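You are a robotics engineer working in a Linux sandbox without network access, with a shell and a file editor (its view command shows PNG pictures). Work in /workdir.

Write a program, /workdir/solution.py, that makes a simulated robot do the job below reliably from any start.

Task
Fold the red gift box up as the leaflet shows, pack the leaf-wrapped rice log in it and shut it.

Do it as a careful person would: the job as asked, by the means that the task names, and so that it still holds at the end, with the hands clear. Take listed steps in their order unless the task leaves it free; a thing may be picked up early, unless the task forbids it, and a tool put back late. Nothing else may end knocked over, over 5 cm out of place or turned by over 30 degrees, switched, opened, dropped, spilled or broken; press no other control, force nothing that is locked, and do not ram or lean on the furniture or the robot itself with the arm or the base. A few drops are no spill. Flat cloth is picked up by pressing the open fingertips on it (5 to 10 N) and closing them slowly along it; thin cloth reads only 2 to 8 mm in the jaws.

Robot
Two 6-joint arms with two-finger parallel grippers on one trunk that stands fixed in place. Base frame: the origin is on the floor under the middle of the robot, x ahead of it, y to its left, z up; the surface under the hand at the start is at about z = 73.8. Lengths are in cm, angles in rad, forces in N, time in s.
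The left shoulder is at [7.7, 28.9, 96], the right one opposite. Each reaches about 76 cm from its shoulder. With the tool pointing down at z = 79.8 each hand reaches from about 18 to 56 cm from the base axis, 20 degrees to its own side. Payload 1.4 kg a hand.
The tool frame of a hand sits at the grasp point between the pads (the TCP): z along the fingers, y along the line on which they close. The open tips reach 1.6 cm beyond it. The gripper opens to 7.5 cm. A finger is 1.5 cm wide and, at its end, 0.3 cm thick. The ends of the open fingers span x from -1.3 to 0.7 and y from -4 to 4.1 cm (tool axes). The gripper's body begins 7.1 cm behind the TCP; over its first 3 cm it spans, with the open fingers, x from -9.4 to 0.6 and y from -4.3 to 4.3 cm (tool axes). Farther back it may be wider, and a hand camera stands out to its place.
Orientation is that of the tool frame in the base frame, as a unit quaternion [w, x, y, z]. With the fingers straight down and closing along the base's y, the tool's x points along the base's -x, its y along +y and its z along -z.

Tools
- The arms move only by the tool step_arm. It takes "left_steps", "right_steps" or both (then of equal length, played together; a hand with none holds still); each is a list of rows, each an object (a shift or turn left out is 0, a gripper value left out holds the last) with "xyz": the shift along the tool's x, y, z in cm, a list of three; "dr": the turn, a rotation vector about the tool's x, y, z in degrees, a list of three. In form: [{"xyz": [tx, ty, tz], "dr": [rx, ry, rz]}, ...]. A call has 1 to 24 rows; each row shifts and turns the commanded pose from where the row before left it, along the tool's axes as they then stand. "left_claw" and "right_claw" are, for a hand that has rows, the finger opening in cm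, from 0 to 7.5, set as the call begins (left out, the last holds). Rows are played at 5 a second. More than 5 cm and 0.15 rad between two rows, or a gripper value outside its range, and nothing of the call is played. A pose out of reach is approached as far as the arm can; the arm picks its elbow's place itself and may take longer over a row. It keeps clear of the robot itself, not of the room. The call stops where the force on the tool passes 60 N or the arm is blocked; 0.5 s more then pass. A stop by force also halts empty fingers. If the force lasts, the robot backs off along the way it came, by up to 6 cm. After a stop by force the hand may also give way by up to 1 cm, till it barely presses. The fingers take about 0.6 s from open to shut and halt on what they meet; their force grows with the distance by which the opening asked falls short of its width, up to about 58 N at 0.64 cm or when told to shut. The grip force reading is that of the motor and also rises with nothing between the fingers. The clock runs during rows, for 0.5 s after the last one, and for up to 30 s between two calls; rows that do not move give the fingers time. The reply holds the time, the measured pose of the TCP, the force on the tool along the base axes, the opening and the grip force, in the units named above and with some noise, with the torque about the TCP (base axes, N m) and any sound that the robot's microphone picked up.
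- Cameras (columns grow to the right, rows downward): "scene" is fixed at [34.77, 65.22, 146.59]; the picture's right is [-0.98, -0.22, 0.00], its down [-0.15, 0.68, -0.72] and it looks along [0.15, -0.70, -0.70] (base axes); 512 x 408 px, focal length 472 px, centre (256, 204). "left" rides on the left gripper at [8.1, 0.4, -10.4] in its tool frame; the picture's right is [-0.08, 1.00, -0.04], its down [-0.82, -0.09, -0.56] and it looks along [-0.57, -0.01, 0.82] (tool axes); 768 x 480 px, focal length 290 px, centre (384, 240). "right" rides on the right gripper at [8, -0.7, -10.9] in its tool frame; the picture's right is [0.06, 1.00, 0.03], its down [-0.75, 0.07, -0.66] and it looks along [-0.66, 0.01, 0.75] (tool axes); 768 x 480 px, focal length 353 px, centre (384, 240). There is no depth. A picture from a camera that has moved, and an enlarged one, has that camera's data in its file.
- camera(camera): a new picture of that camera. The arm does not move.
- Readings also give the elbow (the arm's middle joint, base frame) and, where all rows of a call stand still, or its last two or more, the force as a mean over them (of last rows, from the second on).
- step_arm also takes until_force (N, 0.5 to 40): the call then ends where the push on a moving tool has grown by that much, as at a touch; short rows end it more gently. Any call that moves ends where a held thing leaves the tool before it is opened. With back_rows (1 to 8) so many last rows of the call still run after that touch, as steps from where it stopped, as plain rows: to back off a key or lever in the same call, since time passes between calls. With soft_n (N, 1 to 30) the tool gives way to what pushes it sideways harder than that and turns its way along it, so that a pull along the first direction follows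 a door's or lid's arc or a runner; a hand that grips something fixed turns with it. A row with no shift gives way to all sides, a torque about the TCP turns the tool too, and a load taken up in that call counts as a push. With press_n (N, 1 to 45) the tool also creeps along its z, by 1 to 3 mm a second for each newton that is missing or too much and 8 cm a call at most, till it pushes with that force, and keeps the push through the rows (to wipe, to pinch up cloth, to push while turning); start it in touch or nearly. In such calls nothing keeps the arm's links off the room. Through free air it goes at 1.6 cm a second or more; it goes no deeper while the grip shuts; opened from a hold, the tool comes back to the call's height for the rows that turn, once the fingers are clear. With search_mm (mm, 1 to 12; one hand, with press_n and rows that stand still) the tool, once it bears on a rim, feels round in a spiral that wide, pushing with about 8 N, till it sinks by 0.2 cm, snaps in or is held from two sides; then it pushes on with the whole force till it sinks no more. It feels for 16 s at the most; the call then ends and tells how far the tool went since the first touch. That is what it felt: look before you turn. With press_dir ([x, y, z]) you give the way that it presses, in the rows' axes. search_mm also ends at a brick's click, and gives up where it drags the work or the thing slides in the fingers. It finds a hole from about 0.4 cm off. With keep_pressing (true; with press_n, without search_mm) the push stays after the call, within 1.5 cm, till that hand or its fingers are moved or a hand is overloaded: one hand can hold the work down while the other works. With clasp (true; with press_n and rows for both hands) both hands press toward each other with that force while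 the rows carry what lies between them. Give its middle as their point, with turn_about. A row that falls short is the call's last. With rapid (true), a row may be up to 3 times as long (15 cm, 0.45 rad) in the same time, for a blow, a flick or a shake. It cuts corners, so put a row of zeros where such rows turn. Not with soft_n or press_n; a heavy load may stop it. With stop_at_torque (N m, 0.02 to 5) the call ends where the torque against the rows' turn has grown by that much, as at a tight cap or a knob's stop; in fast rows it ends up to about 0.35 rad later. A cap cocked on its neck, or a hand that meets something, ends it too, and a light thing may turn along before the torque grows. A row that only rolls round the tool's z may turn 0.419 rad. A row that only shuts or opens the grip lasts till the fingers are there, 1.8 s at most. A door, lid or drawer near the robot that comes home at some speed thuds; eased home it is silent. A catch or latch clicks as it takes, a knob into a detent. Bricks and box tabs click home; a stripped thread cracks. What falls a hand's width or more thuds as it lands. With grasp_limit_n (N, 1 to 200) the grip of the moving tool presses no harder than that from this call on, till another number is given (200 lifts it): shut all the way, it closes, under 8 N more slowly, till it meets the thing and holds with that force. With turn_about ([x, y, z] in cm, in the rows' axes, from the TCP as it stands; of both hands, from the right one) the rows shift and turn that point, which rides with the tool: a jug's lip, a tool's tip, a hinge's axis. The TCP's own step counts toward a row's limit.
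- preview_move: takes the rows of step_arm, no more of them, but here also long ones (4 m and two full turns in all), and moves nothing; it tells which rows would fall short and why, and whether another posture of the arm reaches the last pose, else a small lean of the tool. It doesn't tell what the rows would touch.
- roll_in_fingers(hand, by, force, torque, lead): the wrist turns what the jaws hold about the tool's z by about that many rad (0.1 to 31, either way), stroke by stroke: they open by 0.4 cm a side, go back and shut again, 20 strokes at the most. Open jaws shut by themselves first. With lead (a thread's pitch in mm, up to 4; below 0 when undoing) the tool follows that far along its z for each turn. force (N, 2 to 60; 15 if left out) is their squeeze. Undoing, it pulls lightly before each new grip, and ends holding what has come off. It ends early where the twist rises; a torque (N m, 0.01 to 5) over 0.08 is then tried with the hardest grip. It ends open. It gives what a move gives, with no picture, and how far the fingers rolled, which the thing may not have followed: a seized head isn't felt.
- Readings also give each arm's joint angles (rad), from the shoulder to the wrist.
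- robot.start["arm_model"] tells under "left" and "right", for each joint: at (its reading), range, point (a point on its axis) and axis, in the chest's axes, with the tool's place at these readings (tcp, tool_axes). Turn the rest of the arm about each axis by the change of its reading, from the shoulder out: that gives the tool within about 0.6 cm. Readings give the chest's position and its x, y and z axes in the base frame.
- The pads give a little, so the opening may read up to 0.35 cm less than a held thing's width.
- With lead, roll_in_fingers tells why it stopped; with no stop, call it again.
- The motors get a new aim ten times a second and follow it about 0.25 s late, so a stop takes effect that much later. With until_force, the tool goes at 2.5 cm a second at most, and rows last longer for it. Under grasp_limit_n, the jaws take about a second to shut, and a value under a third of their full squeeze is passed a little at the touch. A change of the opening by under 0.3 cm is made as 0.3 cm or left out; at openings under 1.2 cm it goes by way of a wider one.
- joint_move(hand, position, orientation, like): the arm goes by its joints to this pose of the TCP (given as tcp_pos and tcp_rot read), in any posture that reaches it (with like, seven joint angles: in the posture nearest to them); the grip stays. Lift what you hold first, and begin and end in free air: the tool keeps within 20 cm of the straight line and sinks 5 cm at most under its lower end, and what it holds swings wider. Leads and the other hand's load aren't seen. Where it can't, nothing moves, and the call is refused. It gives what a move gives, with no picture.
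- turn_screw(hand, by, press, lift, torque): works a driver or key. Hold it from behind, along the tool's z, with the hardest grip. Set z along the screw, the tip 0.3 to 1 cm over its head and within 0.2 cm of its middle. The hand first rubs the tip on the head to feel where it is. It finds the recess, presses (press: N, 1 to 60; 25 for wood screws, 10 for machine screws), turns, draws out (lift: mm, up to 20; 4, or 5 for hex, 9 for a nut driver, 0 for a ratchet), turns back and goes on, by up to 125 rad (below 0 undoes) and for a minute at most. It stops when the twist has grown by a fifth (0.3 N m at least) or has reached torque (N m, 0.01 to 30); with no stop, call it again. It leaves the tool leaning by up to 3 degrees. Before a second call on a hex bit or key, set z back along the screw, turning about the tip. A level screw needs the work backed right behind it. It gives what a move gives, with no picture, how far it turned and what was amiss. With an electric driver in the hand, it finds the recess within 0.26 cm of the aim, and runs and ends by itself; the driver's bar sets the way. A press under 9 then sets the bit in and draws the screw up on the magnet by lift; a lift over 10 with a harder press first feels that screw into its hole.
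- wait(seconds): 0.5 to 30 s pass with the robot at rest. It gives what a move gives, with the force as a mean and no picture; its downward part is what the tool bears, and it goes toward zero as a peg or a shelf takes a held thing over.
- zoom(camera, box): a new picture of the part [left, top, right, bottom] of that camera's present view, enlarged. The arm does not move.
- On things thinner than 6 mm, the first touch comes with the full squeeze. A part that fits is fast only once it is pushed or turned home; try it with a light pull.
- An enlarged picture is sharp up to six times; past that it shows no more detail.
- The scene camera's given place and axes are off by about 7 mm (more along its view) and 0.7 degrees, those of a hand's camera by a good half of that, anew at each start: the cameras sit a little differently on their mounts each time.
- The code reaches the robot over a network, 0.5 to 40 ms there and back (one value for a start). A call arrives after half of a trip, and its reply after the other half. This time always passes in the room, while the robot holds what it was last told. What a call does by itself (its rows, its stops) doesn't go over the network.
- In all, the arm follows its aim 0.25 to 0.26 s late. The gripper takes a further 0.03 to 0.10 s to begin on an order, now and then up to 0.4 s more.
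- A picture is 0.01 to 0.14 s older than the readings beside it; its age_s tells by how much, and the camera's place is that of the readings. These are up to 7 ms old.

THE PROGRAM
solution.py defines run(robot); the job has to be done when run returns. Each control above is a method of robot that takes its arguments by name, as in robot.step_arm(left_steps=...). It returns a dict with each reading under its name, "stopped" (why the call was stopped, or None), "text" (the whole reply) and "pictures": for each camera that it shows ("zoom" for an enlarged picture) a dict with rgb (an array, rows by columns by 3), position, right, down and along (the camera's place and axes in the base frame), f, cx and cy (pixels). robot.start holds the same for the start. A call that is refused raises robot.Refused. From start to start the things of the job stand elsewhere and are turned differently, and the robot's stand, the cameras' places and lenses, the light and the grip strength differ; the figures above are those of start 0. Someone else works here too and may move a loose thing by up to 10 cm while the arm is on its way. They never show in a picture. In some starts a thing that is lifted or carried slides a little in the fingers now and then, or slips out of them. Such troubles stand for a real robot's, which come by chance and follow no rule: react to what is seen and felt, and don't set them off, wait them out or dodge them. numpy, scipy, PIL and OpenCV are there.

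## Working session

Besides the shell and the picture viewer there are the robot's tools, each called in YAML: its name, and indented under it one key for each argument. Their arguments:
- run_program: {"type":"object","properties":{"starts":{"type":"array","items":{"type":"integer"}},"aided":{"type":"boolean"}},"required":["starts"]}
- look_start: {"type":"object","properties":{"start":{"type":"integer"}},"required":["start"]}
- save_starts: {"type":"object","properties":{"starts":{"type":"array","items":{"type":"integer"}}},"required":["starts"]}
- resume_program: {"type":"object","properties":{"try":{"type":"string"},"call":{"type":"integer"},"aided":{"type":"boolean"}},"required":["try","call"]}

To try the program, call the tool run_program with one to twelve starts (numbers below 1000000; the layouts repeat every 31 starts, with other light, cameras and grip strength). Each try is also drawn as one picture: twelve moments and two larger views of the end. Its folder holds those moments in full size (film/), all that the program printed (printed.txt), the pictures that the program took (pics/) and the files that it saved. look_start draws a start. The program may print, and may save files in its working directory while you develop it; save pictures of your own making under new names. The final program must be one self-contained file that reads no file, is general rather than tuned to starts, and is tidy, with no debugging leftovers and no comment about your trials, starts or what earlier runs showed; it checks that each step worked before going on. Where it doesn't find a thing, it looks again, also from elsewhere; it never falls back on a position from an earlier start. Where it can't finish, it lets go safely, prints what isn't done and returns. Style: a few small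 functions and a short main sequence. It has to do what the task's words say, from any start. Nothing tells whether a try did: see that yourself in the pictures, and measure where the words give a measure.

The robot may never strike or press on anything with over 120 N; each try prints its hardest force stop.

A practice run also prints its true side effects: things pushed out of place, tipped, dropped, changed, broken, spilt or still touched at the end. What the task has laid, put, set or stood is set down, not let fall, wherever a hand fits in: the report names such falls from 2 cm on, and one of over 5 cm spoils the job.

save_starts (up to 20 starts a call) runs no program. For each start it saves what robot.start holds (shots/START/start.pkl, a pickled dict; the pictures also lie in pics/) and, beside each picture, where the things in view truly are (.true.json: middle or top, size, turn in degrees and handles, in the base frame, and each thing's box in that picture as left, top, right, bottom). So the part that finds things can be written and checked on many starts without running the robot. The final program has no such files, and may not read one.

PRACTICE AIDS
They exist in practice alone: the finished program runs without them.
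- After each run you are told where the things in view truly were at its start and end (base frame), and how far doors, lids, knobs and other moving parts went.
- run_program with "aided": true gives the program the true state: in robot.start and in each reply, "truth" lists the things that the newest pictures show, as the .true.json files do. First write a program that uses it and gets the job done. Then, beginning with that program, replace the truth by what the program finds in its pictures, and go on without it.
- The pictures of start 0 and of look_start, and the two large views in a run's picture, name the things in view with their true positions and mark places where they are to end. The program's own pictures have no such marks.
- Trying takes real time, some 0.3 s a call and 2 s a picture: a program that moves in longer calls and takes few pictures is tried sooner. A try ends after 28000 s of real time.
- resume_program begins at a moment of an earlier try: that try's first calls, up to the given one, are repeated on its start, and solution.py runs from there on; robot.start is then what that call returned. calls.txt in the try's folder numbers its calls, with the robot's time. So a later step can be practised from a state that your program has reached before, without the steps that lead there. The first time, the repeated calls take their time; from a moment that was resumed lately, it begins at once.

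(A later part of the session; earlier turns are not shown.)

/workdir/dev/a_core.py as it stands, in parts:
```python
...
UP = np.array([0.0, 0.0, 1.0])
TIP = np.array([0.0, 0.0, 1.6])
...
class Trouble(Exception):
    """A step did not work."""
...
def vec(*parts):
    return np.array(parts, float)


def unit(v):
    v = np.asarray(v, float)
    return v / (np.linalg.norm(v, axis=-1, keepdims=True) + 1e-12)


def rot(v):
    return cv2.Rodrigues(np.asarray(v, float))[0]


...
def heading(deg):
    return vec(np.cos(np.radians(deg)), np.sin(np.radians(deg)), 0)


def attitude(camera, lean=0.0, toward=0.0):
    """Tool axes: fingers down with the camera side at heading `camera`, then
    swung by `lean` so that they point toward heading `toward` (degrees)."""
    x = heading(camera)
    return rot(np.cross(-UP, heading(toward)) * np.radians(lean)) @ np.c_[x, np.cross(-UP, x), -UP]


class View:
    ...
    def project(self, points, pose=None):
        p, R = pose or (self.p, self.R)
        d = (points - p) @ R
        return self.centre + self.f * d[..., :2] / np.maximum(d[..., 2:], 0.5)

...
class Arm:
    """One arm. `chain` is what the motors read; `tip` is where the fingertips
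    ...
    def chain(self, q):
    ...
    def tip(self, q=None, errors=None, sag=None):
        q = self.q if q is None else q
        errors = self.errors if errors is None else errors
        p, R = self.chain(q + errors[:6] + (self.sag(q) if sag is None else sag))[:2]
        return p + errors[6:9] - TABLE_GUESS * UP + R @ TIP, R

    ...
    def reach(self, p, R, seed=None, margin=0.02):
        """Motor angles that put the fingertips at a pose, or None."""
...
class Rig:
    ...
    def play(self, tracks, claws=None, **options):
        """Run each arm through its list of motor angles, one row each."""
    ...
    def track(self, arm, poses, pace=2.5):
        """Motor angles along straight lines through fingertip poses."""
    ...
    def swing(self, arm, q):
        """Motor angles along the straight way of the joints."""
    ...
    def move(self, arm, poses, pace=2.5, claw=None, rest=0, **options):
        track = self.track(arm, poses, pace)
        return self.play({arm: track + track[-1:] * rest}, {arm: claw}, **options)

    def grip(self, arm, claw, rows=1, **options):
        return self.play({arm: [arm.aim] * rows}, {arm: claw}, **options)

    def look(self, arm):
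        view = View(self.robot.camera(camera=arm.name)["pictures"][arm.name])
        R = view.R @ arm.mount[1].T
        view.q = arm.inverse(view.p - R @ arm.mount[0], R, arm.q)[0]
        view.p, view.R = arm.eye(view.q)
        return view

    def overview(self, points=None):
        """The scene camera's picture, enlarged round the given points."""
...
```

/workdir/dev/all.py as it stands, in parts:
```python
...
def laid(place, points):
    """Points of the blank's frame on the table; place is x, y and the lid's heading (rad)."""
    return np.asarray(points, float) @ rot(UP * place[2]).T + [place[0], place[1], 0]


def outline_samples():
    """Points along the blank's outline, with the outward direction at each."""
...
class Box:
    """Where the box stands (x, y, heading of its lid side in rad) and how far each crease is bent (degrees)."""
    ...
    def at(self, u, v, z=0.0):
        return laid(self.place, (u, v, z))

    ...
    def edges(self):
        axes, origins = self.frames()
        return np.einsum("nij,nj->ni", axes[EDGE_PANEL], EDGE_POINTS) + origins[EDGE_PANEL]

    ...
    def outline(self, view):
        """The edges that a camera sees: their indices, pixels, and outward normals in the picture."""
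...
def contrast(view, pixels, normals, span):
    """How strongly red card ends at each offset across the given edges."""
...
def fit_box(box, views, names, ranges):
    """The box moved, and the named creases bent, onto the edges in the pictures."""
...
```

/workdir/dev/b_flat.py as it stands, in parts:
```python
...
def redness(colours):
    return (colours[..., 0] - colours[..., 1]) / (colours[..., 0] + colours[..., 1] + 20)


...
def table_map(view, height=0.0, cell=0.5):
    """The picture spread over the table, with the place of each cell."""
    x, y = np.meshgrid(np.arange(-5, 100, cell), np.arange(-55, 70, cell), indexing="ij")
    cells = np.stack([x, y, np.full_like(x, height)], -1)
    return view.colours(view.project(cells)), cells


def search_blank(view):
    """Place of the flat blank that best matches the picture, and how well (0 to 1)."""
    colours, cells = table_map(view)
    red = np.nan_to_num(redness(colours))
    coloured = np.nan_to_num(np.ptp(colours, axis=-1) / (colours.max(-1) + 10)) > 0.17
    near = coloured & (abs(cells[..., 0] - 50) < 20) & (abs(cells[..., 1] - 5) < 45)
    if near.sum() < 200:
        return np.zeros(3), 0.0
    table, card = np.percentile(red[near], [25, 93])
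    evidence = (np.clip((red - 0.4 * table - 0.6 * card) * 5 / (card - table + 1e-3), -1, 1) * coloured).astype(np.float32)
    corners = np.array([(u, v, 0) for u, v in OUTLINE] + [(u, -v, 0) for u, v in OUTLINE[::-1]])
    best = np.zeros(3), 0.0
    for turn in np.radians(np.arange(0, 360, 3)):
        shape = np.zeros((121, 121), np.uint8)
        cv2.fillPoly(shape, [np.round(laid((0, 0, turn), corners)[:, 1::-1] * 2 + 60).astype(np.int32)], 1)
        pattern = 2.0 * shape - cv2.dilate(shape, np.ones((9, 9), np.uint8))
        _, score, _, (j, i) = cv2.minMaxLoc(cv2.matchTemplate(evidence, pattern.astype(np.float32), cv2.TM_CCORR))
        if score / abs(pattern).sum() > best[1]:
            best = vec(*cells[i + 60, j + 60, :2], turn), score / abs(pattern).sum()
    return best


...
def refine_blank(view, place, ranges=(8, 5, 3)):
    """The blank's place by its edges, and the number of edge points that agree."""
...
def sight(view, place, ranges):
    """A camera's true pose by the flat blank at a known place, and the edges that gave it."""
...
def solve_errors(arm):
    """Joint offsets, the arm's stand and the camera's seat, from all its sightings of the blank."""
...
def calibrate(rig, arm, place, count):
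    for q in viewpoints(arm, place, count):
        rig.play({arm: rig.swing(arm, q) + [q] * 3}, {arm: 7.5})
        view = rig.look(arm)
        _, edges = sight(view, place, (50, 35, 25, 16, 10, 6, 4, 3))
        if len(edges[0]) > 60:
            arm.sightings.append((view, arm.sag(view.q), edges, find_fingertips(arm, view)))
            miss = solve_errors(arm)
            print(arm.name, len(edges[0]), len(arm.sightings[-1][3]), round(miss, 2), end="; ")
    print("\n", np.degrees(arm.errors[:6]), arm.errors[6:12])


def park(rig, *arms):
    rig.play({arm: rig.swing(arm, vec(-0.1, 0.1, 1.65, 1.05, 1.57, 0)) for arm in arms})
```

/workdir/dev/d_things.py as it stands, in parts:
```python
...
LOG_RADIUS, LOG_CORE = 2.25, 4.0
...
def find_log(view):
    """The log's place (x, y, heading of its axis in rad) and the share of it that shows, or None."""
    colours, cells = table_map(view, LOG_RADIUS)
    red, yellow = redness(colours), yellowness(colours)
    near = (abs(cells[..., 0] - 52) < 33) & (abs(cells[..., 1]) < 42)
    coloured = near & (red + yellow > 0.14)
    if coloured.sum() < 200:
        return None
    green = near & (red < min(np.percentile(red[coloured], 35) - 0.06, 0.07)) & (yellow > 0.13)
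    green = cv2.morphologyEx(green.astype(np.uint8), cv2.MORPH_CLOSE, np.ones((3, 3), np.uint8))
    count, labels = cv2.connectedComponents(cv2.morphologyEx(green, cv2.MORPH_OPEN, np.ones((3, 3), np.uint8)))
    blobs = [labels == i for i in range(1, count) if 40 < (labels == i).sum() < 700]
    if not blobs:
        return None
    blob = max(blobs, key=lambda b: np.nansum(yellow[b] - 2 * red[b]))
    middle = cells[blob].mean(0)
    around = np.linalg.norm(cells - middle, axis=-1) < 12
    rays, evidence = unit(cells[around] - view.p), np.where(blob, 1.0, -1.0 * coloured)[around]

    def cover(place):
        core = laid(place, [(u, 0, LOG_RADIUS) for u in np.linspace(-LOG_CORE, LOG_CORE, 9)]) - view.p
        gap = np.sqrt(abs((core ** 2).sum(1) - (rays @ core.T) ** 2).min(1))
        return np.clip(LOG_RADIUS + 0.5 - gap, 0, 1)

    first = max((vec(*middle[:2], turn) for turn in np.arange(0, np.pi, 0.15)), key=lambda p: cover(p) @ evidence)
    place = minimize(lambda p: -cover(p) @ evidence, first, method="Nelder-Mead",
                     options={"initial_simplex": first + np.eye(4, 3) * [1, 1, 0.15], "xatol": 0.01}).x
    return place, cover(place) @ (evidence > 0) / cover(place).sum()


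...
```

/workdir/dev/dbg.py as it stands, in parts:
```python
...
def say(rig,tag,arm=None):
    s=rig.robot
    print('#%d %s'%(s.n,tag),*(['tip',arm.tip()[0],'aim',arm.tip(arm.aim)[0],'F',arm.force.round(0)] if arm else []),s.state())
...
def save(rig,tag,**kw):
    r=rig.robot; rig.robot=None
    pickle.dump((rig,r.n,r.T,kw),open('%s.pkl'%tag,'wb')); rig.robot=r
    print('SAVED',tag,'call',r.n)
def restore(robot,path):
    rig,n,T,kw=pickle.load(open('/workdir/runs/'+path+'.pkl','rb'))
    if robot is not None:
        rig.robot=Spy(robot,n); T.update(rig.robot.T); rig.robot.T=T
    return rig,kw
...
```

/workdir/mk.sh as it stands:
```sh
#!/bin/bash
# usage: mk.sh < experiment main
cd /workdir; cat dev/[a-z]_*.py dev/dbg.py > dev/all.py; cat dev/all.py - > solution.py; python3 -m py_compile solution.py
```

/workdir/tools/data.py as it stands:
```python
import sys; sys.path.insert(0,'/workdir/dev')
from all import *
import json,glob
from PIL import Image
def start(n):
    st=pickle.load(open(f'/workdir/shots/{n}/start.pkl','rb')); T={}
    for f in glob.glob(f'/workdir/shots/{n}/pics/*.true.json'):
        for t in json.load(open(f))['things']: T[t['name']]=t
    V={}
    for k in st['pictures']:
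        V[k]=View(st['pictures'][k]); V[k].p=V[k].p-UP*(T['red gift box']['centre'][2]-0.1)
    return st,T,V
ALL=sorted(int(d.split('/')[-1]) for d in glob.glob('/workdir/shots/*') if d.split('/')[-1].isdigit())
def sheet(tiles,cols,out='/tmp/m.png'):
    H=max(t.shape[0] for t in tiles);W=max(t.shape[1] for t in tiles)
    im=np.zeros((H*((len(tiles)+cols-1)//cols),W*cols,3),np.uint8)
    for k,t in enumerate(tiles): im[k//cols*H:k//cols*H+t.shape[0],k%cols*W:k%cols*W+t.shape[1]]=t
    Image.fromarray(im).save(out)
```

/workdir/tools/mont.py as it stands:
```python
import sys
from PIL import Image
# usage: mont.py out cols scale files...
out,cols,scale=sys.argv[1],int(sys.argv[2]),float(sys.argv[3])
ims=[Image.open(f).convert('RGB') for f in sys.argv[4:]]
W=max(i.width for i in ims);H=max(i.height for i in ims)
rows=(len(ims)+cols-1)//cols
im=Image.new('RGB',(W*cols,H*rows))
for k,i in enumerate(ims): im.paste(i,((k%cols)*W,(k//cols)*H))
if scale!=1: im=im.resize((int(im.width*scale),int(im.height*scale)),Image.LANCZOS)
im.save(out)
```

View /tmp/m.png

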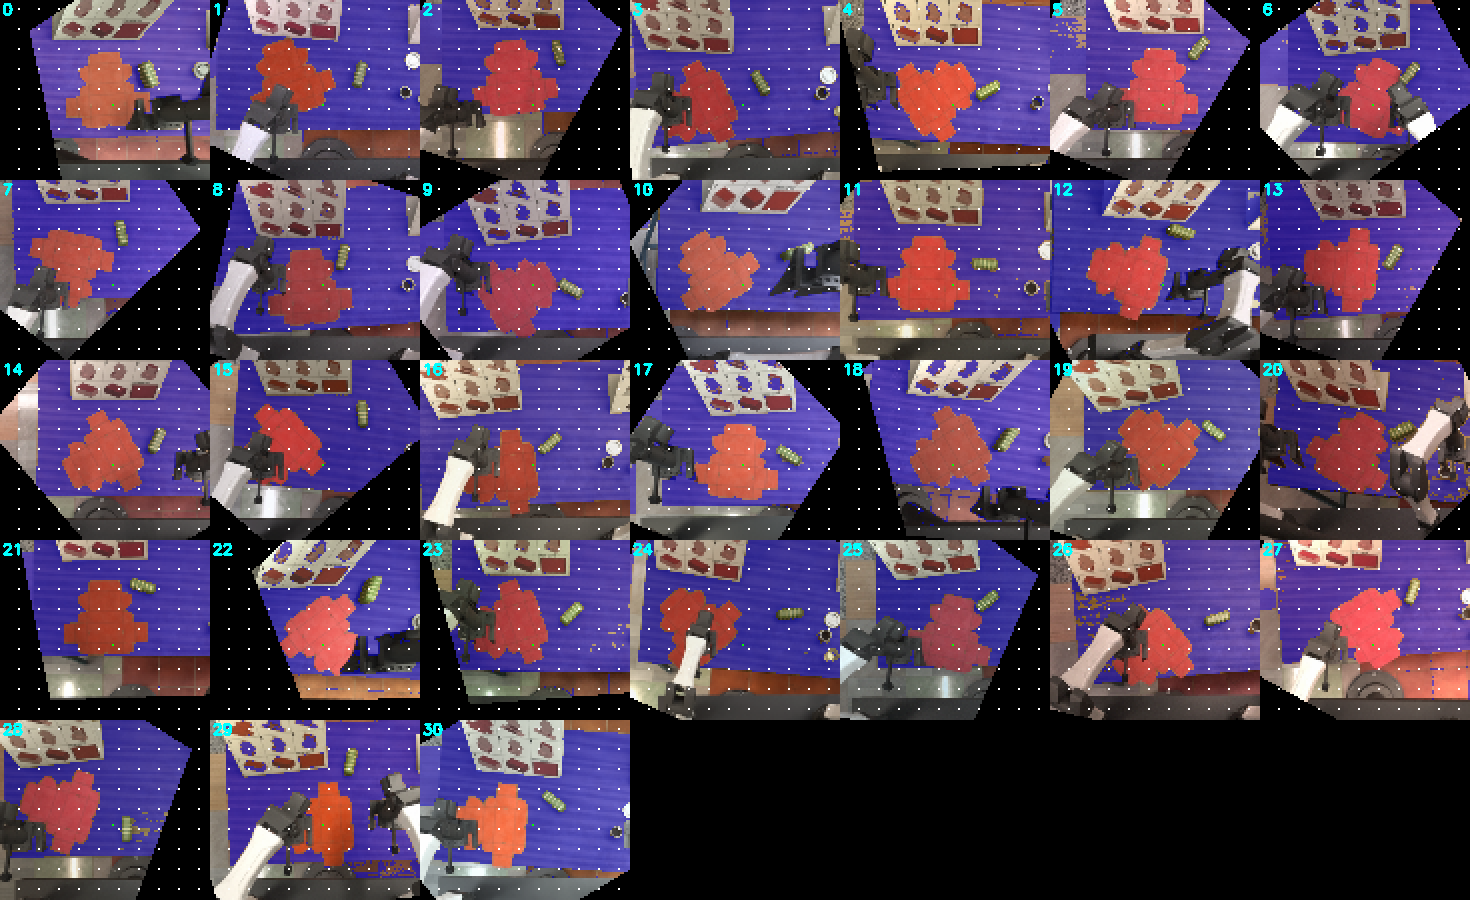

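```bash
cd /workdir && sed -i 's/cv2.MORPH_CLOSE, np.ones((3, 3), np.uint8))/cv2.MORPH_CLOSE, np.ones((5, 5), np.uint8))/' dev/d_things.py && cat > dev/e_moves.py <<'E'

# ------------------------------------------------------------ moving things

def posture(arm, p, R, margin=0.06):
    """Motor angles for a fingertip pose, tried from several rolls of the wrist, or None."""
    for roll in (0, 1.4, -1.4):
        q = arm.reach(p, R, vec(0.5 * arm.side, 0.6, 1.7, 0.6, 1.57, roll), margin)
        if q is not None:
            return q
    return None


def fly(rig, goals, claw=None, rest=0):
    """Swing the arms through free air to fingertip poses."""
    tracks = {}
    for arm, (p, R) in goals.items():
        q = posture(arm, p, R, 0.0)
        if q is None:
            raise Trouble(f"the {arm.name} hand cannot reach {np.round(p, 1)}")
        tracks[arm] = rig.swing(arm, q) + [q] * rest
    if not rig.play(tracks, dict.fromkeys(goals, claw)):
        raise Trouble("an arm was stopped on its way")


def stand_by(rig, *arms):
    """Hands up and back, their cameras on the work."""
    fly(rig, {arm: (vec(28, 19 * arm.side, 17), attitude(145 * arm.side)) for arm in arms or rig.arms}, 7.5, rest=2)


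def pictures(rig, box):
    stand_by(rig)
    return [rig.look(rig.left), rig.look(rig.right), rig.overview(box.edges())]


def lowest(p, R, opening):
    """Height of the hand's lowest corner."""
    corners = [(x, side * y, -back) for side in (1, -1) for x, y, back in (
        (0.6, opening / 2 + 0.2, 0), (-0.5, opening / 2 + 0.2, 0), (-10, 5, 7), (10.5, 2.5, 9.5), (-8, 3, 20))]
    return (p + np.array(corners) @ R.T)[:, 2].min()


def log_grip(log, pitch, tilt, flip):
    axis = np.degrees(log[2])
    R = rot(heading(axis) * np.radians(tilt)) @ attitude(axis + flip, pitch, axis)
    p = laid(log, (0, 0, LOG_RADIUS)) + 1.3 * R[:, 2]
    return p - R[:, 2] * max(0.5 - lowest(p, R, 6.0), 0) / -R[2, 2], R


def plan_carry(arm, log, goals, tilts):
    """The most upright grip that reaches both the log and one of the goals."""
    ways = itertools.product(range(-60, 61, 10), range(-30, 31, 10), (0, 180))
    for pitch, tilt, flip in sorted(ways, key=lambda way: abs(way[0]) + 1.6 * abs(way[1])):
        grips = []
        for options in ([(log, tilt)], [(goal + [0, 0, turn], end) for goal in goals for turn in (0, np.pi)
                                        for end in tilts if abs(end - tilt) <= 20]):
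            for place, roll in options:
                p, R = log_grip(place, pitch, roll, flip)
                if p[2] < 2.3 and all(posture(arm, p + lift * UP, R) is not None for lift in (0, 8)):
                    grips.append((p, R))
                    break
            else:
                break
        if len(grips) == 2:
            return grips
    return None


def drag(rig, box, goal):
    """Slide the flat blank one stroke toward a place, under one fingertip, or under two to turn it."""
    turn = (goal[2] - box.place[2] + np.pi) % (2 * np.pi) - np.pi
    start, end = box.at(2, 0), laid(goal, (2, 0, 0))
    both = np.linalg.norm(end - start) < 7
    turn = np.clip(turn, -1.05, 1.05) * both
    shares, paths = np.linspace(0, 1, 3 + int(np.linalg.norm(end - start) + 12 * abs(turn))), {}
    for arm in rig.arms if both else [rig.left if start[1] > 0 else rig.right]:
        spoke = heading(90 * arm.side - np.degrees(turn) / 2) * 9 * both
        paths[arm] = [(start + (end - start) * s + rot(UP * turn * s) @ spoke - 1.2 * UP,
                       attitude(145 * arm.side, 28, -45 * arm.side)) for s in shares]
    fly(rig, {arm: (path[0][0] + 6 * UP, path[0][1]) for arm, path in paths.items()}, claw=0)
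    rig.play({arm: rig.track(arm, path + [(path[-1][0] + lift * UP, None) for lift in (0, 0.4, 0.8, 1.2, 1.6, 5)], 1.2)
              for arm, path in paths.items()})
E
cat >> dev/dbg.py <<'E'
def draw(box,views,name=None,size=420):
    tiles=[]
    for v in views:
        seen,px,n=box.outline(v); allp=v.project(box.edges())
        lo=np.clip(allp.min(0)-10,0,None).astype(int); hi=np.minimum(allp.max(0)+10,v.rgb.shape[1::-1]).astype(int)
        s=size/max(hi-lo); im=cv2.resize(v.rgb[lo[1]:hi[1],lo[0]:hi[0]],None,fx=s,fy=s,interpolation=cv2.INTER_CUBIC)
        c=contrast(v,px,n,1.5)[1].max(1)
        for p,k in zip(px,c): cv2.circle(im,tuple(int(a) for a in((p-lo+0.5)*s)),1,(0,255,0) if k>0.07 else (0,0,255),-1)
        tiles.append(np.pad(im,((0,max(0,size+1-im.shape[0])),(0,0),(0,0))))
    im=np.hstack(tiles)
    if name: cv2.imwrite(name+'.png',im[...,::-1])
    return im
def pl(box): return '%s %.1f '%(box.place[:2],box.heading)+' '.join('%s=%.1f'%(k,a) for k,a in box.angles.items() if abs(a)>0.05)
E
./mk.sh <<'E'
def run(robot):
    rig,kw=restore(robot,'008_start0/cal'); box=Box(kw['place']); L,Rt=rig.arms
    V=pictures(rig,box); box=fit_box(box,V,[],(12,6,3)); print(pl(box),kw['place']); draw(box,V,'f0')
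    logs=[find_log(v) for v in V[:2]+[rig.overview()]]; print(logs)
    log=max([l for l in logs if l],key=lambda l:l[1])[0]
    (p,R),(p2,R2)=plan_carry(Rt,log,[vec(60,-18,1.05)],(0,10,-10,20,-20)); print(p,R[:,2],p2,R2[:,2])
    fly(rig,{Rt:(p+8*UP,R)},7.5,rest=2); print(find_log(rig.look(Rt))); f0=robot.wait(seconds=0.5)['right_contact_force']; rig.robot.n+=1
    rig.move(Rt,[(p,R)],1.5,rest=1); rig.grip(Rt,0,grasp_limit_n=5); say(rig,'grip',Rt); print(Rt.opening,rig.reply['right_grip_force'])
    rig.move(Rt,[(p+2*UP,R)],1,rest=2); rig.look(Rt); say(rig,'lift',Rt); print(Rt.opening,f0)
    rig.move(Rt,[(p2+2*UP,R2),(p2,R2)],1,rest=2); print(Rt.opening); rig.grip(Rt,6.5,grasp_limit_n=200); rig.move(Rt,[(p2+8*UP,R2)]); stand_by(rig)
    goal=vec(43,2,np.radians(92))
    for i in range(3):
        turn=np.clip(goal[2]-box.place[2],-1.05,1.05)
        drag(rig,box,goal)
        box.place[2]+=turn; box.place[:2]+=(laid(goal,(2,0,0))-box.at(2,0))[:2]
        V=pictures(rig,box); print('expect',pl(box)); t=time.time(); box=fit_box(box,V,[],(40,25,12,6,3)); say(rig,pl(box)); draw(box,V,'f%d'%(i+1)); print(time.time()-t)
    save(rig,'b',box=box)
E
```

```text
(no output)
```

resume_program:
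  try: "008_start0"
  call: 32
  aided: true

```text
start 0: the program ran to its end; ended at 101 s after 35 calls; force stops 0; side effects: none; picture: runs/017_start0/film.png
truly, at the start (base frame, cm): red gift box middle [42.1, 5.6, 73.9], turned -86.0 degrees; leaf-wrapped rice log middle [56.2, -11.8, 76.0], turned -72.0 degrees; red gift box inside top [42.5, 5.6, 74.0], turned -86.0 degrees; red gift box left front ear middle [33.7, 16.1, 73.9], turned to -0.0 degrees (shut 90.0, open 0.0); red gift box front wall middle [34.2, 5.1, 73.9], turned to -0.0 degrees (shut 90.0, open 0.0); red gift box right inner wall middle [43.2, -12.4, 73.9], turned to -0.0 degrees (shut 90.0, open 0.0); red gift box right wall top middle [43.1, -9.4, 73.9], turned to -0.0 degrees (shut 90.0, open 0.0); red gift box left outer wall middle [41.4, 17.5, 73.9], turned to -0.0 degrees (shut 90.0, open 0.0); red gift box right front ear middle [35.1, -5.9, 73.9], turned to -0.0 degrees (shut 90.0, open 0.0); red gift box left wall top middle [41.2, 20.6, 73.9], turned to -0.0 degrees (shut 90.0, open 0.0); red gift box right outer wall middle [42.9, -6.3, 73.9], turned to -0.0 degrees (shut 90.0, open 0.0); red gift box left inner wall middle [41.0, 23.6, 73.9], turned to -0.0 degrees (shut 90.0, open 0.0); red gift box left back ear middle [49.2, 17.1, 73.9], turned to -0.0 degrees (shut 90.0, open 0.0); red gift box back wall middle [50.1, 6.1, 73.9], turned to -0.0 degrees (shut 90.0, open 0.0); red gift box right back ear middle [50.6, -5.0, 73.9], turned to -0.0 degrees (shut 90.0, open 0.0); filter chamber middle [44.2, -40.7, 76.5], turned -90.0 degrees
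truly, at the end (base frame, cm): red gift box middle [43.6, 6.6, 73.9], turned -53.0 degrees; leaf-wrapped rice log middle [65.1, -10.4, 76.0], turned -88.0 degrees; red gift box inside top [43.9, 6.8, 74.0], turned -53.0 degrees; red gift box left inner wall middle [32.7, 20.9, 73.9], turned to 0.0 degrees (shut 90.0, open 0.0); red gift box left wall top middle [34.6, 18.5, 73.9], turned to 0.0 degrees (shut 90.0, open 0.0); red gift box left outer wall middle [36.4, 16.1, 73.9], turned to 0.0 degrees (shut 90.0, open 0.0); red gift box left front ear middle [30.7, 10.7, 73.9], turned to 0.0 degrees (shut 90.0, open 0.0); red gift box left back ear middle [43.2, 20.1, 73.9], turned to 0.0 degrees (shut 90.0, open 0.0); red gift box right front ear middle [44.1, -7.0, 73.9], turned to 0.0 degrees (shut 90.0, open 0.0); red gift box front wall middle [37.3, 1.8, 73.9], turned to 0.0 degrees (shut 90.0, open 0.0); red gift box left lid wing middle [50.0, 24.4, 73.9], turned to 0.0 degrees (shut 90.0, open 0.0); red gift box back wall middle [50.0, 11.4, 73.9], turned to -0.0 degrees (shut 90.0, open 0.0); filter chamber middle [44.2, -40.7, 76.5], turned -90.0 degrees; red gift box right outer wall middle [50.8, -3.0, 73.9], turned to 0.0 degrees (shut 90.0, open 0.0); red gift box right wall top middle [52.7, -5.4, 73.9], turned to 0.0 degrees (shut 90.0, open 0.0); red gift box right inner wall middle [54.5, -7.8, 73.9], turned to 0.0 degrees (shut 90.0, open 0.0)
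truly, parts that move: red gift box left front ear turns from 90 (shut) to 0 (open) degrees: -0 at the start, -0 to -0 on the way, 0 at the end; red gift box front wall turns from 90 (shut) to 0 (open) degrees: -0 at the start, -0 to 0.1 on the way, 0 at the end; red gift box right inner wall turns from 90 (shut) to 0 (open) degrees: -0 at the start, -0 to -0 on the way, 0 at the end; red gift box right wall top turns from 90 (shut) to 0 (open) degrees: -0 at the start, -0 to -0 on the way, 0 at the end; red gift box left outer wall turns from 90 (shut) to 0 (open) degrees: -0 at the start, -0 to -0 on the way, 0 at the end; red gift box right front ear turns from 90 (shut) to 0 (open) degrees: -0 at the start, -0 to -0 on the way, 0 at the end; red gift box left wall top turns from 90 (shut) to 0 (open) degrees: -0 at the start, -0 to -0 on the way, 0 at the end; red gift box right outer wall turns from 90 (shut) to 0 (open) degrees: -0 at the start, -0 to -0 on the way, 0 at the end
[42.14  4.67] 3.8  [42.43  4.67  0.07]
[(array([ 56.43, -13.17,   0.29]), np.float64(0.9351792709708923)), (array([ 56.02, -12.05,   0.36]), np.float64(0.678079944670519)), (array([ 56.76, -13.09,   0.33]), np.float64(0.9569447355049497))]
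[ 57.18 -12.94   1.03] [ 0.32  0.11 -0.94] [ 60.22 -17.61   1.03] [ 0.17  0.3  -0.94]
(array([ 64.  , -13.64,   0.33]), np.float64(0.9549872578055285))
#42 grip tip [ 59.28 -12.54   3.77] aim [ 57.17 -12.95   1.02] F [7. 2. 5.] box [42.1, 5.6, 73.9] 4 t0 
0.0 44.1
#44 lift tip [ 57.41 -13.08   3.43] aim [ 57.17 -12.95   3.02] F [-1.  0.  2.] box [42.1, 5.6, 73.9] 4 t0 
0.0 [-4.0, -0.9, -0.3]
0.0
expect [42.05  2.2 ] 64.0 
#55 [40.63  1.75] 60.7  box [43.3, 5.8, 73.9] 30 t0 
0.3309149742126465
expect [43.  2.] 92.0 
#61 [42.57  3.03] 95.2  box [43.6, 6.7, 73.9] 37 t0 
0.333895206451416
expect [43.  2.] 92.0 
#67 [42.69  2.92] 95.3  box [43.6, 6.6, 73.9] 37 t0 
0.315319299697876
SAVED b call 67
```

```bash
cd /workdir && ls runs/017_start0/film && sed -n 33,68p runs/017_start0/calls.txt | cut -c1-60 | paste - - - | head -14; python3 tools/mont.py /tmp/m.png 1 1 runs/017_start0/f0.png runs/017_start0/f1.png
```

```text
00_0s.png
01_12s.png
02_18s.png
03_31s.png
04_44s.png
05_49s.png
06_57s.png
07_63s.png
08_74s.png
09_86s.png
10_93s.png
11_101s.png
33 50.8 s step_arm	34 50.9 s camera	35 50.9 s camera
36 50.9 s zoom	37 51.2 s camera	38 54.2 s step_arm
39 54.3 s camera	40 55.3 s wait	41 57.2 s step_arm
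42 62.5 s step_arm	43 64.1 s step_arm	44 64.1 s camera
45 66.8 s step_arm	46 68.0 s step_arm	47 69.4 s step_arm
48 72.1 s step_arm	49 74.0 s step_arm	50 79.4 s step_arm
51 80.9 s step_arm	52 83.5 s step_arm	53 83.5 s camera
54 83.5 s camera	55 83.5 s zoom	56 85.6 s step_arm
57 90.5 s step_arm	58 92.9 s step_arm	59 92.9 s camera
60 92.9 s camera	61 93.0 s zoom	62 95.2 s step_arm
63 99.0 s step_arm	64 101.3 s step_arm	65 101.3 s camera
66 101.3 s camera	67 101.4 s zoom	
```

View /tmp/m.png

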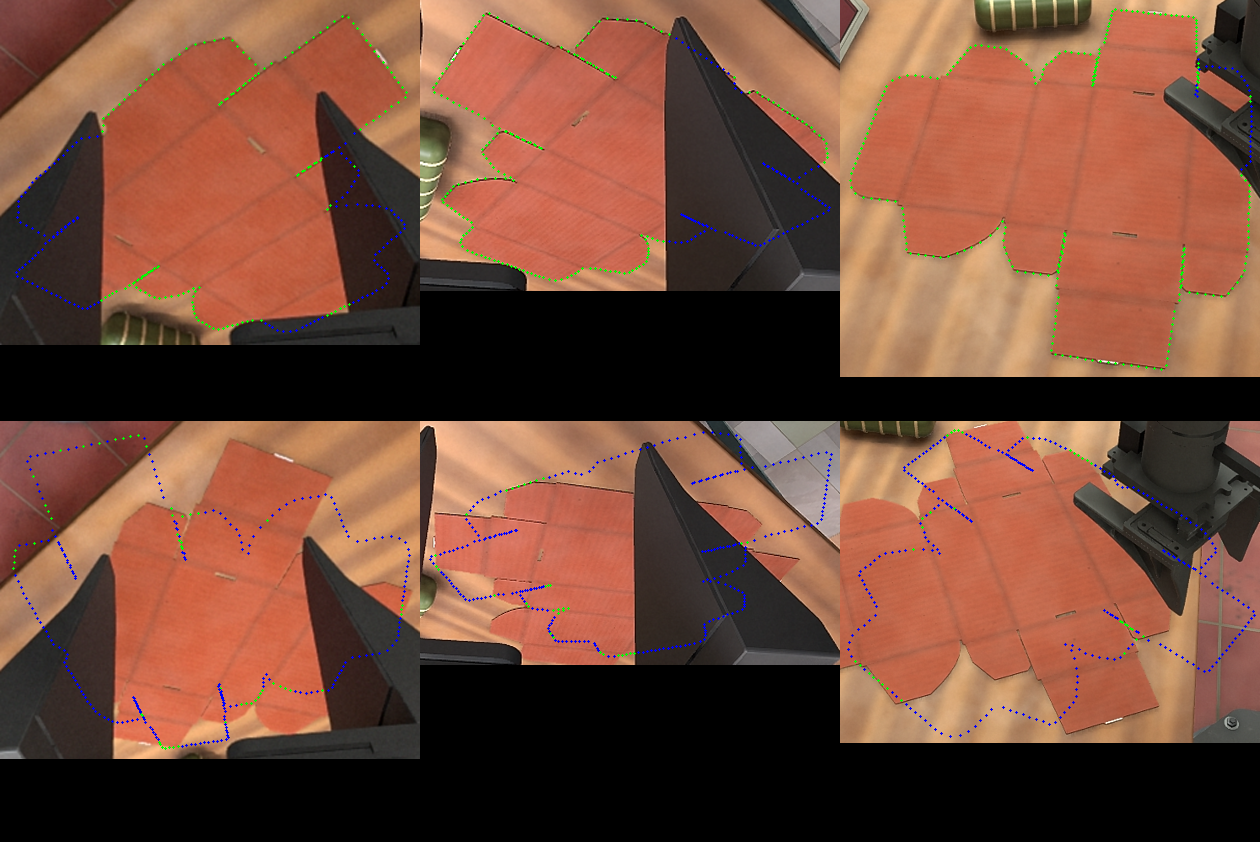

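```bash
cd /workdir
./mk.sh <<'E'
def tb(rig):
    rig.overview(); b=rig.robot.T['red gift box']; return Box(vec(b['centre'][0]+0.2,b['centre'][1]-0.9,np.radians(b['yaw']+90)))
def run(robot):
    rig,kw=restore(robot,'008_start0/cal'); box=Box(kw['place']); L,Rt=rig.arms
    stand_by(rig)
    for press,r,turn,lean in ((1.2,9,0.7,28),(0.5,9,-0.7,28),(1.0,17,0.6,28),(0.4,17,-0.6,28),(2.0,17,0.6,28)):
        box=tb(rig); say(rig,'start %s'%((press,r,np.degrees(turn),lean),)); c=box.at(0,0); paths={}
        for arm in rig.arms:
            spoke=box.at(0,r*arm.side)-c
            paths[arm]=[(c+rot(UP*turn*s)@spoke-press*UP,attitude(145*arm.side,lean,-45*arm.side)) for s in np.linspace(0,1,13)]
        fly(rig,{a:(p[0][0]+5*UP,p[0][1]) for a,p in paths.items()},0)
        for sl in (slice(0,1),slice(1,7),slice(7,13)):
            rig.play({a:rig.track(a,p[sl],1.2) for a,p in paths.items()}); b=tb(rig)
            print('  ',*[x for a in rig.arms for x in ('lag',(a.tip()[0]-a.tip(a.aim)[0]).round(1),'slip',(a.tip()[0]-b.at(0,r*a.side))[:2].round(1),'F',a.force.round(0))],round(b.heading))
        rig.play({a:rig.track(a,[(p[-1][0]+h*UP,None) for h in (0.4,0.8,1.2,1.6,2,5)],1.2) for a,p in paths.items()})
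    tb(rig); say(rig,'end')
E
```

```text
(no output)
```

resume_program:
  try: "008_start0"
  call: 32
  aided: true

```text
start 0: the program ran to its end; ended at 93 s after 47 calls; force stops 0; side effects: none; picture: runs/018_start0/film.png
truly, at the start (base frame, cm): red gift box middle [42.1, 5.6, 73.9], turned -86.0 degrees; leaf-wrapped rice log middle [56.2, -11.8, 76.0], turned -72.0 degrees; red gift box inside top [42.5, 5.6, 74.0], turned -86.0 degrees; red gift box left front ear middle [33.7, 16.1, 73.9], turned to -0.0 degrees (shut 90.0, open 0.0); red gift box front wall middle [34.2, 5.1, 73.9], turned to -0.0 degrees (shut 90.0, open 0.0); red gift box right inner wall middle [43.2, -12.4, 73.9], turned to -0.0 degrees (shut 90.0, open 0.0); red gift box right wall top middle [43.1, -9.4, 73.9], turned to -0.0 degrees (shut 90.0, open 0.0); red gift box left outer wall middle [41.4, 17.5, 73.9], turned to -0.0 degrees (shut 90.0, open 0.0); red gift box right front ear middle [35.1, -5.9, 73.9], turned to -0.0 degrees (shut 90.0, open 0.0); red gift box left wall top middle [41.2, 20.6, 73.9], turned to -0.0 degrees (shut 90.0, open 0.0); red gift box right outer wall middle [42.9, -6.3, 73.9], turned to -0.0 degrees (shut 90.0, open 0.0); red gift box left inner wall middle [41.0, 23.6, 73.9], turned to -0.0 degrees (shut 90.0, open 0.0); red gift box left back ear middle [49.2, 17.1, 73.9], turned to -0.0 degrees (shut 90.0, open 0.0); red gift box back wall middle [50.1, 6.1, 73.9], turned to -0.0 degrees (shut 90.0, open 0.0); red gift box right back ear middle [50.6, -5.0, 73.9], turned to -0.0 degrees (shut 90.0, open 0.0); filter chamber middle [44.2, -40.7, 76.5], turned -90.0 degrees
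truly, at the end (base frame, cm): red gift box middle [48.0, 3.1, 73.9], turned -44.0 degrees; leaf-wrapped rice log middle [70.7, -4.5, 76.0], turned -99.0 degrees; red gift box inside top [48.3, 3.3, 74.0], turned -44.0 degrees; red gift box right wall top middle [58.8, -7.4, 73.9], turned to 0.0 degrees (shut 90.0, open 0.0); red gift box right outer wall middle [56.6, -5.3, 73.9], turned to -0.0 degrees (shut 90.0, open 0.0); red gift box left inner wall middle [35.1, 15.6, 73.9], turned to 0.0 degrees (shut 90.0, open 0.0); red gift box right inner wall middle [61.0, -9.5, 73.9], turned to 0.1 degrees (shut 90.0, open 0.0); red gift box left wall top middle [37.2, 13.5, 73.9], turned to -0.0 degrees (shut 90.0, open 0.0); red gift box right back ear middle [61.4, 0.9, 73.9], turned to 0.1 degrees (shut 90.0, open 0.0); red gift box left outer wall middle [39.4, 11.4, 73.9], turned to 0.0 degrees (shut 90.0, open 0.0); red gift box right front ear middle [50.5, -10.2, 73.9], turned to 0.0 degrees (shut 90.0, open 0.0); red gift box left back ear middle [45.5, 16.3, 73.9], turned to 0.0 degrees (shut 90.0, open 0.0); red gift box right lid wing middle [66.5, 7.2, 73.9], turned to 0.0 degrees (shut 90.0, open 0.0); red gift box back wall middle [53.6, 8.8, 73.9], turned to -0.0 degrees (shut 90.0, open 0.0); red gift box front wall middle [42.5, -2.6, 73.9], turned to 0.0 degrees (shut 90.0, open 0.0); red gift box left lid wing middle [51.7, 21.7, 73.9], turned to 0.0 degrees (shut 90.0, open 0.0)
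truly, parts that move: red gift box left front ear turns from 90 (shut) to 0 (open) degrees: -0 at the start, -0 to -0 on the way, 0 at the end; red gift box front wall turns from 90 (shut) to 0 (open) degrees: -0 at the start, -0 to -0 on the way, 0 at the end; red gift box right inner wall turns from 90 (shut) to 0 (open) degrees: -0 at the start, -0 to 0.1 on the way, 0.1 at the end; red gift box right wall top turns from 90 (shut) to 0 (open) degrees: -0 at the start, -0.1 to 0.1 on the way, 0 at the end; red gift box left outer wall turns from 90 (shut) to 0 (open) degrees: -0 at the start, -0 to -0 on the way, 0 at the end; red gift box right front ear turns from 90 (shut) to 0 (open) degrees: -0 at the start, -0 to -0 on the way, 0 at the end; red gift box left wall top turns from 90 (shut) to 0 (open) degrees: -0 at the start, -0.2 to 0.1 on the way, -0 at the end; red gift box right outer wall turns from 90 (shut) to 0 (open) degrees: -0 at the start, -0 to -0 on the way, -0 at the end
#34 start (1.2, 9, np.float64(40.10704565915762), 28) box [42.1, 5.6, 73.9] 4 t0 
   lag [ 0.2 -0.3  1.5] slip [ 0.2 -0.3] F [-8.  4. 14.] lag [ 0.2 -0.   1.6] slip [ 0.2 -0. ] F [-1. -2. 12.] 4
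   lag [3.1 0.2 1.6] slip [-0.  -0.5] F [2. 3. 8.] lag [-2.2 -0.8  1.5] slip [ 0.5 -0.1] F [-12.  -9.  15.] 5
   lag [3.6 0.6 1.6] slip [-0.5 -1.4] F [3. 3. 4.] lag [-0.9 -0.7  1.6] slip [1.4 1.3] F [-7. -6. 13.] 20
#43 start (0.5, 9, np.float64(-40.10704565915762), 28) box [40.8, 5.3, 73.9] 26 t0 
   lag [ 0.1 -0.   0.9] slip [-0. -0.] F [-4.  0.  9.] lag [ 0. -0.  1.] slip [-0.1 -0. ] F [-1. -2.  6.] 26
   lag [-1.9 -0.7  0.9] slip [0.3 0.2] F [-8.  2. 12.] lag [1.9 0.5 1.1] slip [-1.1  0. ] F [ 8.  5. -3.] 23
   lag [-2.5 -0.5  0.8] slip [0.4 0.3] F [-9.  3. 12.] lag [2.6 0.1 1.1] slip [-3.  1.] F [7. 2. 0.] 13
#52 start (1.0, 17, np.float64(34.37746770784939), 28) box [41.8, 4.5, 73.9] 11 t0 
   lag [ 0.2 -0.1  1.3] slip [ 0.2 -0.1] F [-8.  1. 14.] lag [0.2 0.2 1.3] slip [0.2 0.2] F [-5. -2. 10.] 11
   lag [3.4 0.4 1.4] slip [-0.3 -0.9] F [3. 1. 8.] lag [-0.3 -0.1  1.4] slip [0.4 0.6] F [-5. -3.  7.] 20
   lag [ 3.2 -0.1  1.5] slip [-1.  -2.1] F [4. 2. 2.] lag [ 0.2 -0.8  1.4] slip [0.7 1.2] F [-8. -6.  8.] 35
#61 start (0.4, 17, np.float64(-34.37746770784939), 28) box [43.0, 4.6, 73.9] 36 t0 
   lag [ 0.3 -0.1  0.8] slip [ 0.3 -0.1] F [-7.  3. 14.] lag [0.3 0.1 0.9] slip [0.3 0.1] F [-2. -1.  3.] 36
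   lag [-2.7 -1.7  0.7] slip [0.5 0.4] F [-9. -0. 14.] lag [1.6 0.6 1. ] slip [-2.2 -0.6] F [ 5.  2. -1.] 32
   lag [-1.1 -1.   0.7] slip [0.4 0.4] F [-7.  0.  8.] lag [1.6 0.3 0.8] slip [-9.1 -1. ] F [ 1.  0. -3.] 23
#70 start (2.0, 17, np.float64(34.37746770784939), 28) box [47.8, 4.8, 73.9] 22 t0 
   lag [ 0.4 -0.2  2.1] slip [ 0.5 -0.1] F [-10.   6.  22.] lag [0.4 0.4 2.3] slip [0.  0.2] F [-2. -2.  8.] 23
   lag [4.5 1.1 2.3] slip [ 0.2 -0.6] F [3. 4. 8.] lag [ 0.2 -0.6  2.4] slip [0.4 0.9] F [-5. -2.  5.] 30
   lag [5.5 1.1 2.4] slip [-0.  -1.2] F [ 2.  5. 10.] lag [ 1.7 -2.1  2.7] slip [1.7 2. ] F [ 3. -3.  4.] 42
#79 end box [48.0, 3.1, 73.9] 46 t0
```

```bash
cd /workdir
python3 - <<'E'
import re
s=open('dev/b_flat.py').read()
a=s.index('def search_blank'); b=s.index('    corners = np.array([(u, v, 0)')
s=s[:a]+'''def card_evidence(view):
    """For each cell of the table's map: 1 where it looks like card, -1 like table, 0 like neither."""
    colours, cells = table_map(view)
    red = np.nan_to_num(redness(colours))
    coloured = np.nan_to_num(np.ptp(colours, axis=-1) / (colours.max(-1) + 10)) > 0.17
    near = coloured & (abs(cells[..., 0] - 50) < 20) & (abs(cells[..., 1] - 5) < 45)
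    if near.sum() < 200:
        return 0 * red
    table, card = np.percentile(red[near], [25, 93])
    return np.clip((red - 0.4 * table - 0.6 * card) * 5 / (card - table + 1e-3), -1, 1) * coloured


def search_blank(*views):
    """Place of the flat blank that best matches the pictures, and how well (0 to 1)."""
    evidence = np.clip(sum(map(card_evidence, views)), -1, 1).astype(np.float32)
    cells = table_map(views[0])[1]
'''+s[b:]
s=s.replace('''            miss = solve_errors(arm)
            print(arm.name, len(edges[0]), len(arm.sightings[-1][3]), round(miss, 2), end="; ")
    print("\\n", np.degrees(arm.errors[:6]), arm.errors[6:12])
''','''            miss = solve_errors(arm)
    if len(arm.sightings) < 4 or miss > 1.5:
        raise Trouble(f"the {arm.name} hand's camera did not see the blank well")
''')
s+='''

def find_blank(rig):
    """Find the flat blank, and by it the true place of the scene camera."""
    first = rig.scene
    park(rig, *rig.arms)
    (place, score), view = max(((search_blank(view), view) for view in (first, rig.overview())), key=lambda found: found[0][1])
    if score < 0.3:
        raise Trouble("the flat box is not in sight")
    place = refine_blank(view, place)[0]
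    rig.scene.p, rig.scene.R = sight(view, place, (6, 4, 3))[0]
    return place
'''
open('dev/b_flat.py','w').write(s)
E
grep -n "def run" -A22 runs/008_start0/solution.py | head -30
```

```text
464:def run(robot):
465-    rig=Rig(Spy(robot)); L,Rr=rig.arms
466-    v=rig.scene; place,score=search_blank(v)
467-    v=rig.overview(laid(place,outline_samples()[0])); place,n=refine_blank(v,place,(14,8,5,3)); print(place,n)
468-    (rig.scene.p,rig.scene.R),e=sight(v,place,(6,4,3))
469-    park(rig,*rig.arms)
470-    for arm in rig.arms:
471-        calibrate(rig,arm,place,7); park(rig,arm)
472-    save(rig,'cal',place=place)
473-    P=lambda *a: laid(place,a); yaw=np.degrees(place[2])
474-    A=attitude(150,15,-60)
475-    rig.play({L:rig.swing(L,L.reach(P(0,3,6),A))},{L:0})
476-    for z in (1,0.5,0.2,0,-0.2,-0.5):
477-        rig.move(L,[(P(0,3,z),A)],rest=2); say(rig,'L',L)
478-    A=attitude(180+yaw,50,90+yaw)
479-    off=A@[0,1.5,0]*np.sign(A[2,1])
480-    rig.play({Rr:rig.swing(Rr,Rr.reach(P(2.5,-22,6)+off,A))},{Rr:3})
481-    save(rig,'a',place=place)
482-    for z in (1,0.4,0.2,0):
483-        rig.move(Rr,[(P(2.5,-22,z)+off,A)],rest=2); say(rig,'R',Rr)
484-    print(off)
485-    for v in (-21.2,-20.8,-20.4,-20,-19.5,-19):
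486-        rig.move(Rr,[(P(2.5,v,0)+off,A)],pace=0.3,rest=1); peek(rig,P(0,-14,0)); say(rig,'R',Rr)
```

```bash
cd /workdir && cat > /tmp/t.py <<'E'
import sys; sys.path.insert(0,'/workdir/tools')
from data import *
D=[start(n) for n in ALL]
print(np.array([V['scene'].p for _,_,V in D]).round().astype(int).T)
L=Arm(D[0][0],'left')
def spheres(q):
    p,R,pts,ax=L.chain(q); pts=pts-UP*73.8; p=p-UP*73.8+R@TIP
    S=[(a+(b-a)*s,3.7) for a,b in((pts[1],pts[2]),(pts[2],pts[3]),(pts[3],pts[4])) for s in np.linspace(0,1,8)]
    S+=[(p+R@vec(-4.4,0,-s),4.5) for s in (7,11,15,19)]+[(p+R@vec(8,0,-12),2.5),(p+R@vec(0,0,-2),3)]
    return S
res=[]
for j0 in (-1.5,-1,-0.5,-0.1,0.4,0.9):
  for j1,j2 in ((0.1,1.65),(-0.4,2.1),(-0.7,2.35),(-0.2,2.2)):
    q=vec(j0,j1,j2,min(1.4,3.13-j1-j2),1.57,0); S=spheres(q); fr=[]
    for st,T,V in D:
        b=T['red gift box']; P=laid(vec(*b['centre'][:2],np.radians(b['yaw']+90)),outline_samples()[0]); c=V['scene'].p; d=unit(P-c)
        fr.append(np.any([np.linalg.norm(np.cross(d,s-c),axis=1)<r for s,r in S],0).mean())
    print(q[:4],L.tip(q)[0].round(),round(np.mean(fr),2),round(max(fr),2))
E
./mk.sh </dev/null; python3 /tmp/t.py
```

```text
[[ 35  28  35  21   9  32  29  37  18  19  18  25   2  31  29  29  21  18  44  32 -20  20  29  16  10  28  13  36  32  27  22  26  19  38  27  35  34  27  13  25  31]
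 [ 65   1 -22  -1  -9 -24 -10  -7  -2 -14  66 -14 109 -27  22 -14  -1 -34  55 -30 -56 -17  67 -14  17 -37   0   4 -21   0 -11 -69   7 -18 -24 -19 -30  60 -34 -13  -5]
 [ 73 106 105 108  97 103  95 109 105 101  68 102 132 103 101 113 113 100  78 104 117 113  66 102 142 105 104 110 105  99 106  84 112 106 109 107 105  75 102 103 101]]
[-1.5   0.1   1.65  1.38] [ 8. 55. 24.] 0.0 0.0
[-1.5 -0.4  2.1  1.4] [ 7. 43. 23.] 0.0 0.0
[-1.5  -0.7   2.35  1.4 ] [ 7. 38. 20.] 0.0 0.0
[-1.5  -0.2   2.2   1.13] [ 7. 47. 17.] 0.0 0.0
[-1.    0.1   1.65  1.38] [20. 51. 24.] 0.02 0.39
[-1.  -0.4  2.1  1.4] [13. 41. 23.] 0.0 0.11
[-1.   -0.7   2.35  1.4 ] [10. 36. 20.] 0.0 0.0
[-1.   -0.2   2.2   1.13] [15. 44. 17.] 0.0 0.15
[-0.5   0.1   1.65  1.38] [28. 42. 24.] 0.05 0.65
[-0.5 -0.4  2.1  1.4] [18. 36. 23.] 0.01 0.22
[-0.5  -0.7   2.35  1.4 ] [13. 34. 20.] 0.0 0.05
[-0.5  -0.2   2.2   1.13] [21. 38. 17.] 0.02 0.34
[-0.1   0.1   1.65  1.38] [31. 33. 24.] 0.05 0.43
[-0.1 -0.4  2.1  1.4] [19. 31. 23.] 0.01 0.14
[-0.1  -0.7   2.35  1.4 ] [14. 31. 20.] 0.0 0.0
[-0.1  -0.2   2.2   1.13] [23. 32. 17.] 0.04 0.29
[0.4  0.1  1.65 1.38] [30. 20. 24.] 0.09 0.27
[ 0.4 -0.4  2.1  1.4] [18. 25. 23.] 0.01 0.14
[ 0.4  -0.7   2.35  1.4 ] [13. 27. 20.] 0.0 0.0
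[ 0.4  -0.2   2.2   1.13] [22. 23. 17.] 0.03 0.18
[0.9  0.1  1.65 1.38] [22. 10. 24.] 0.07 0.27
[ 0.9 -0.4  2.1  1.4] [14. 20. 23.] 0.0 0.08
[ 0.9  -0.7   2.35  1.4 ] [11. 24. 20.] 0.0 0.0
[ 0.9  -0.2   2.2   1.13] [17. 17. 17.] 0.02 0.13
```

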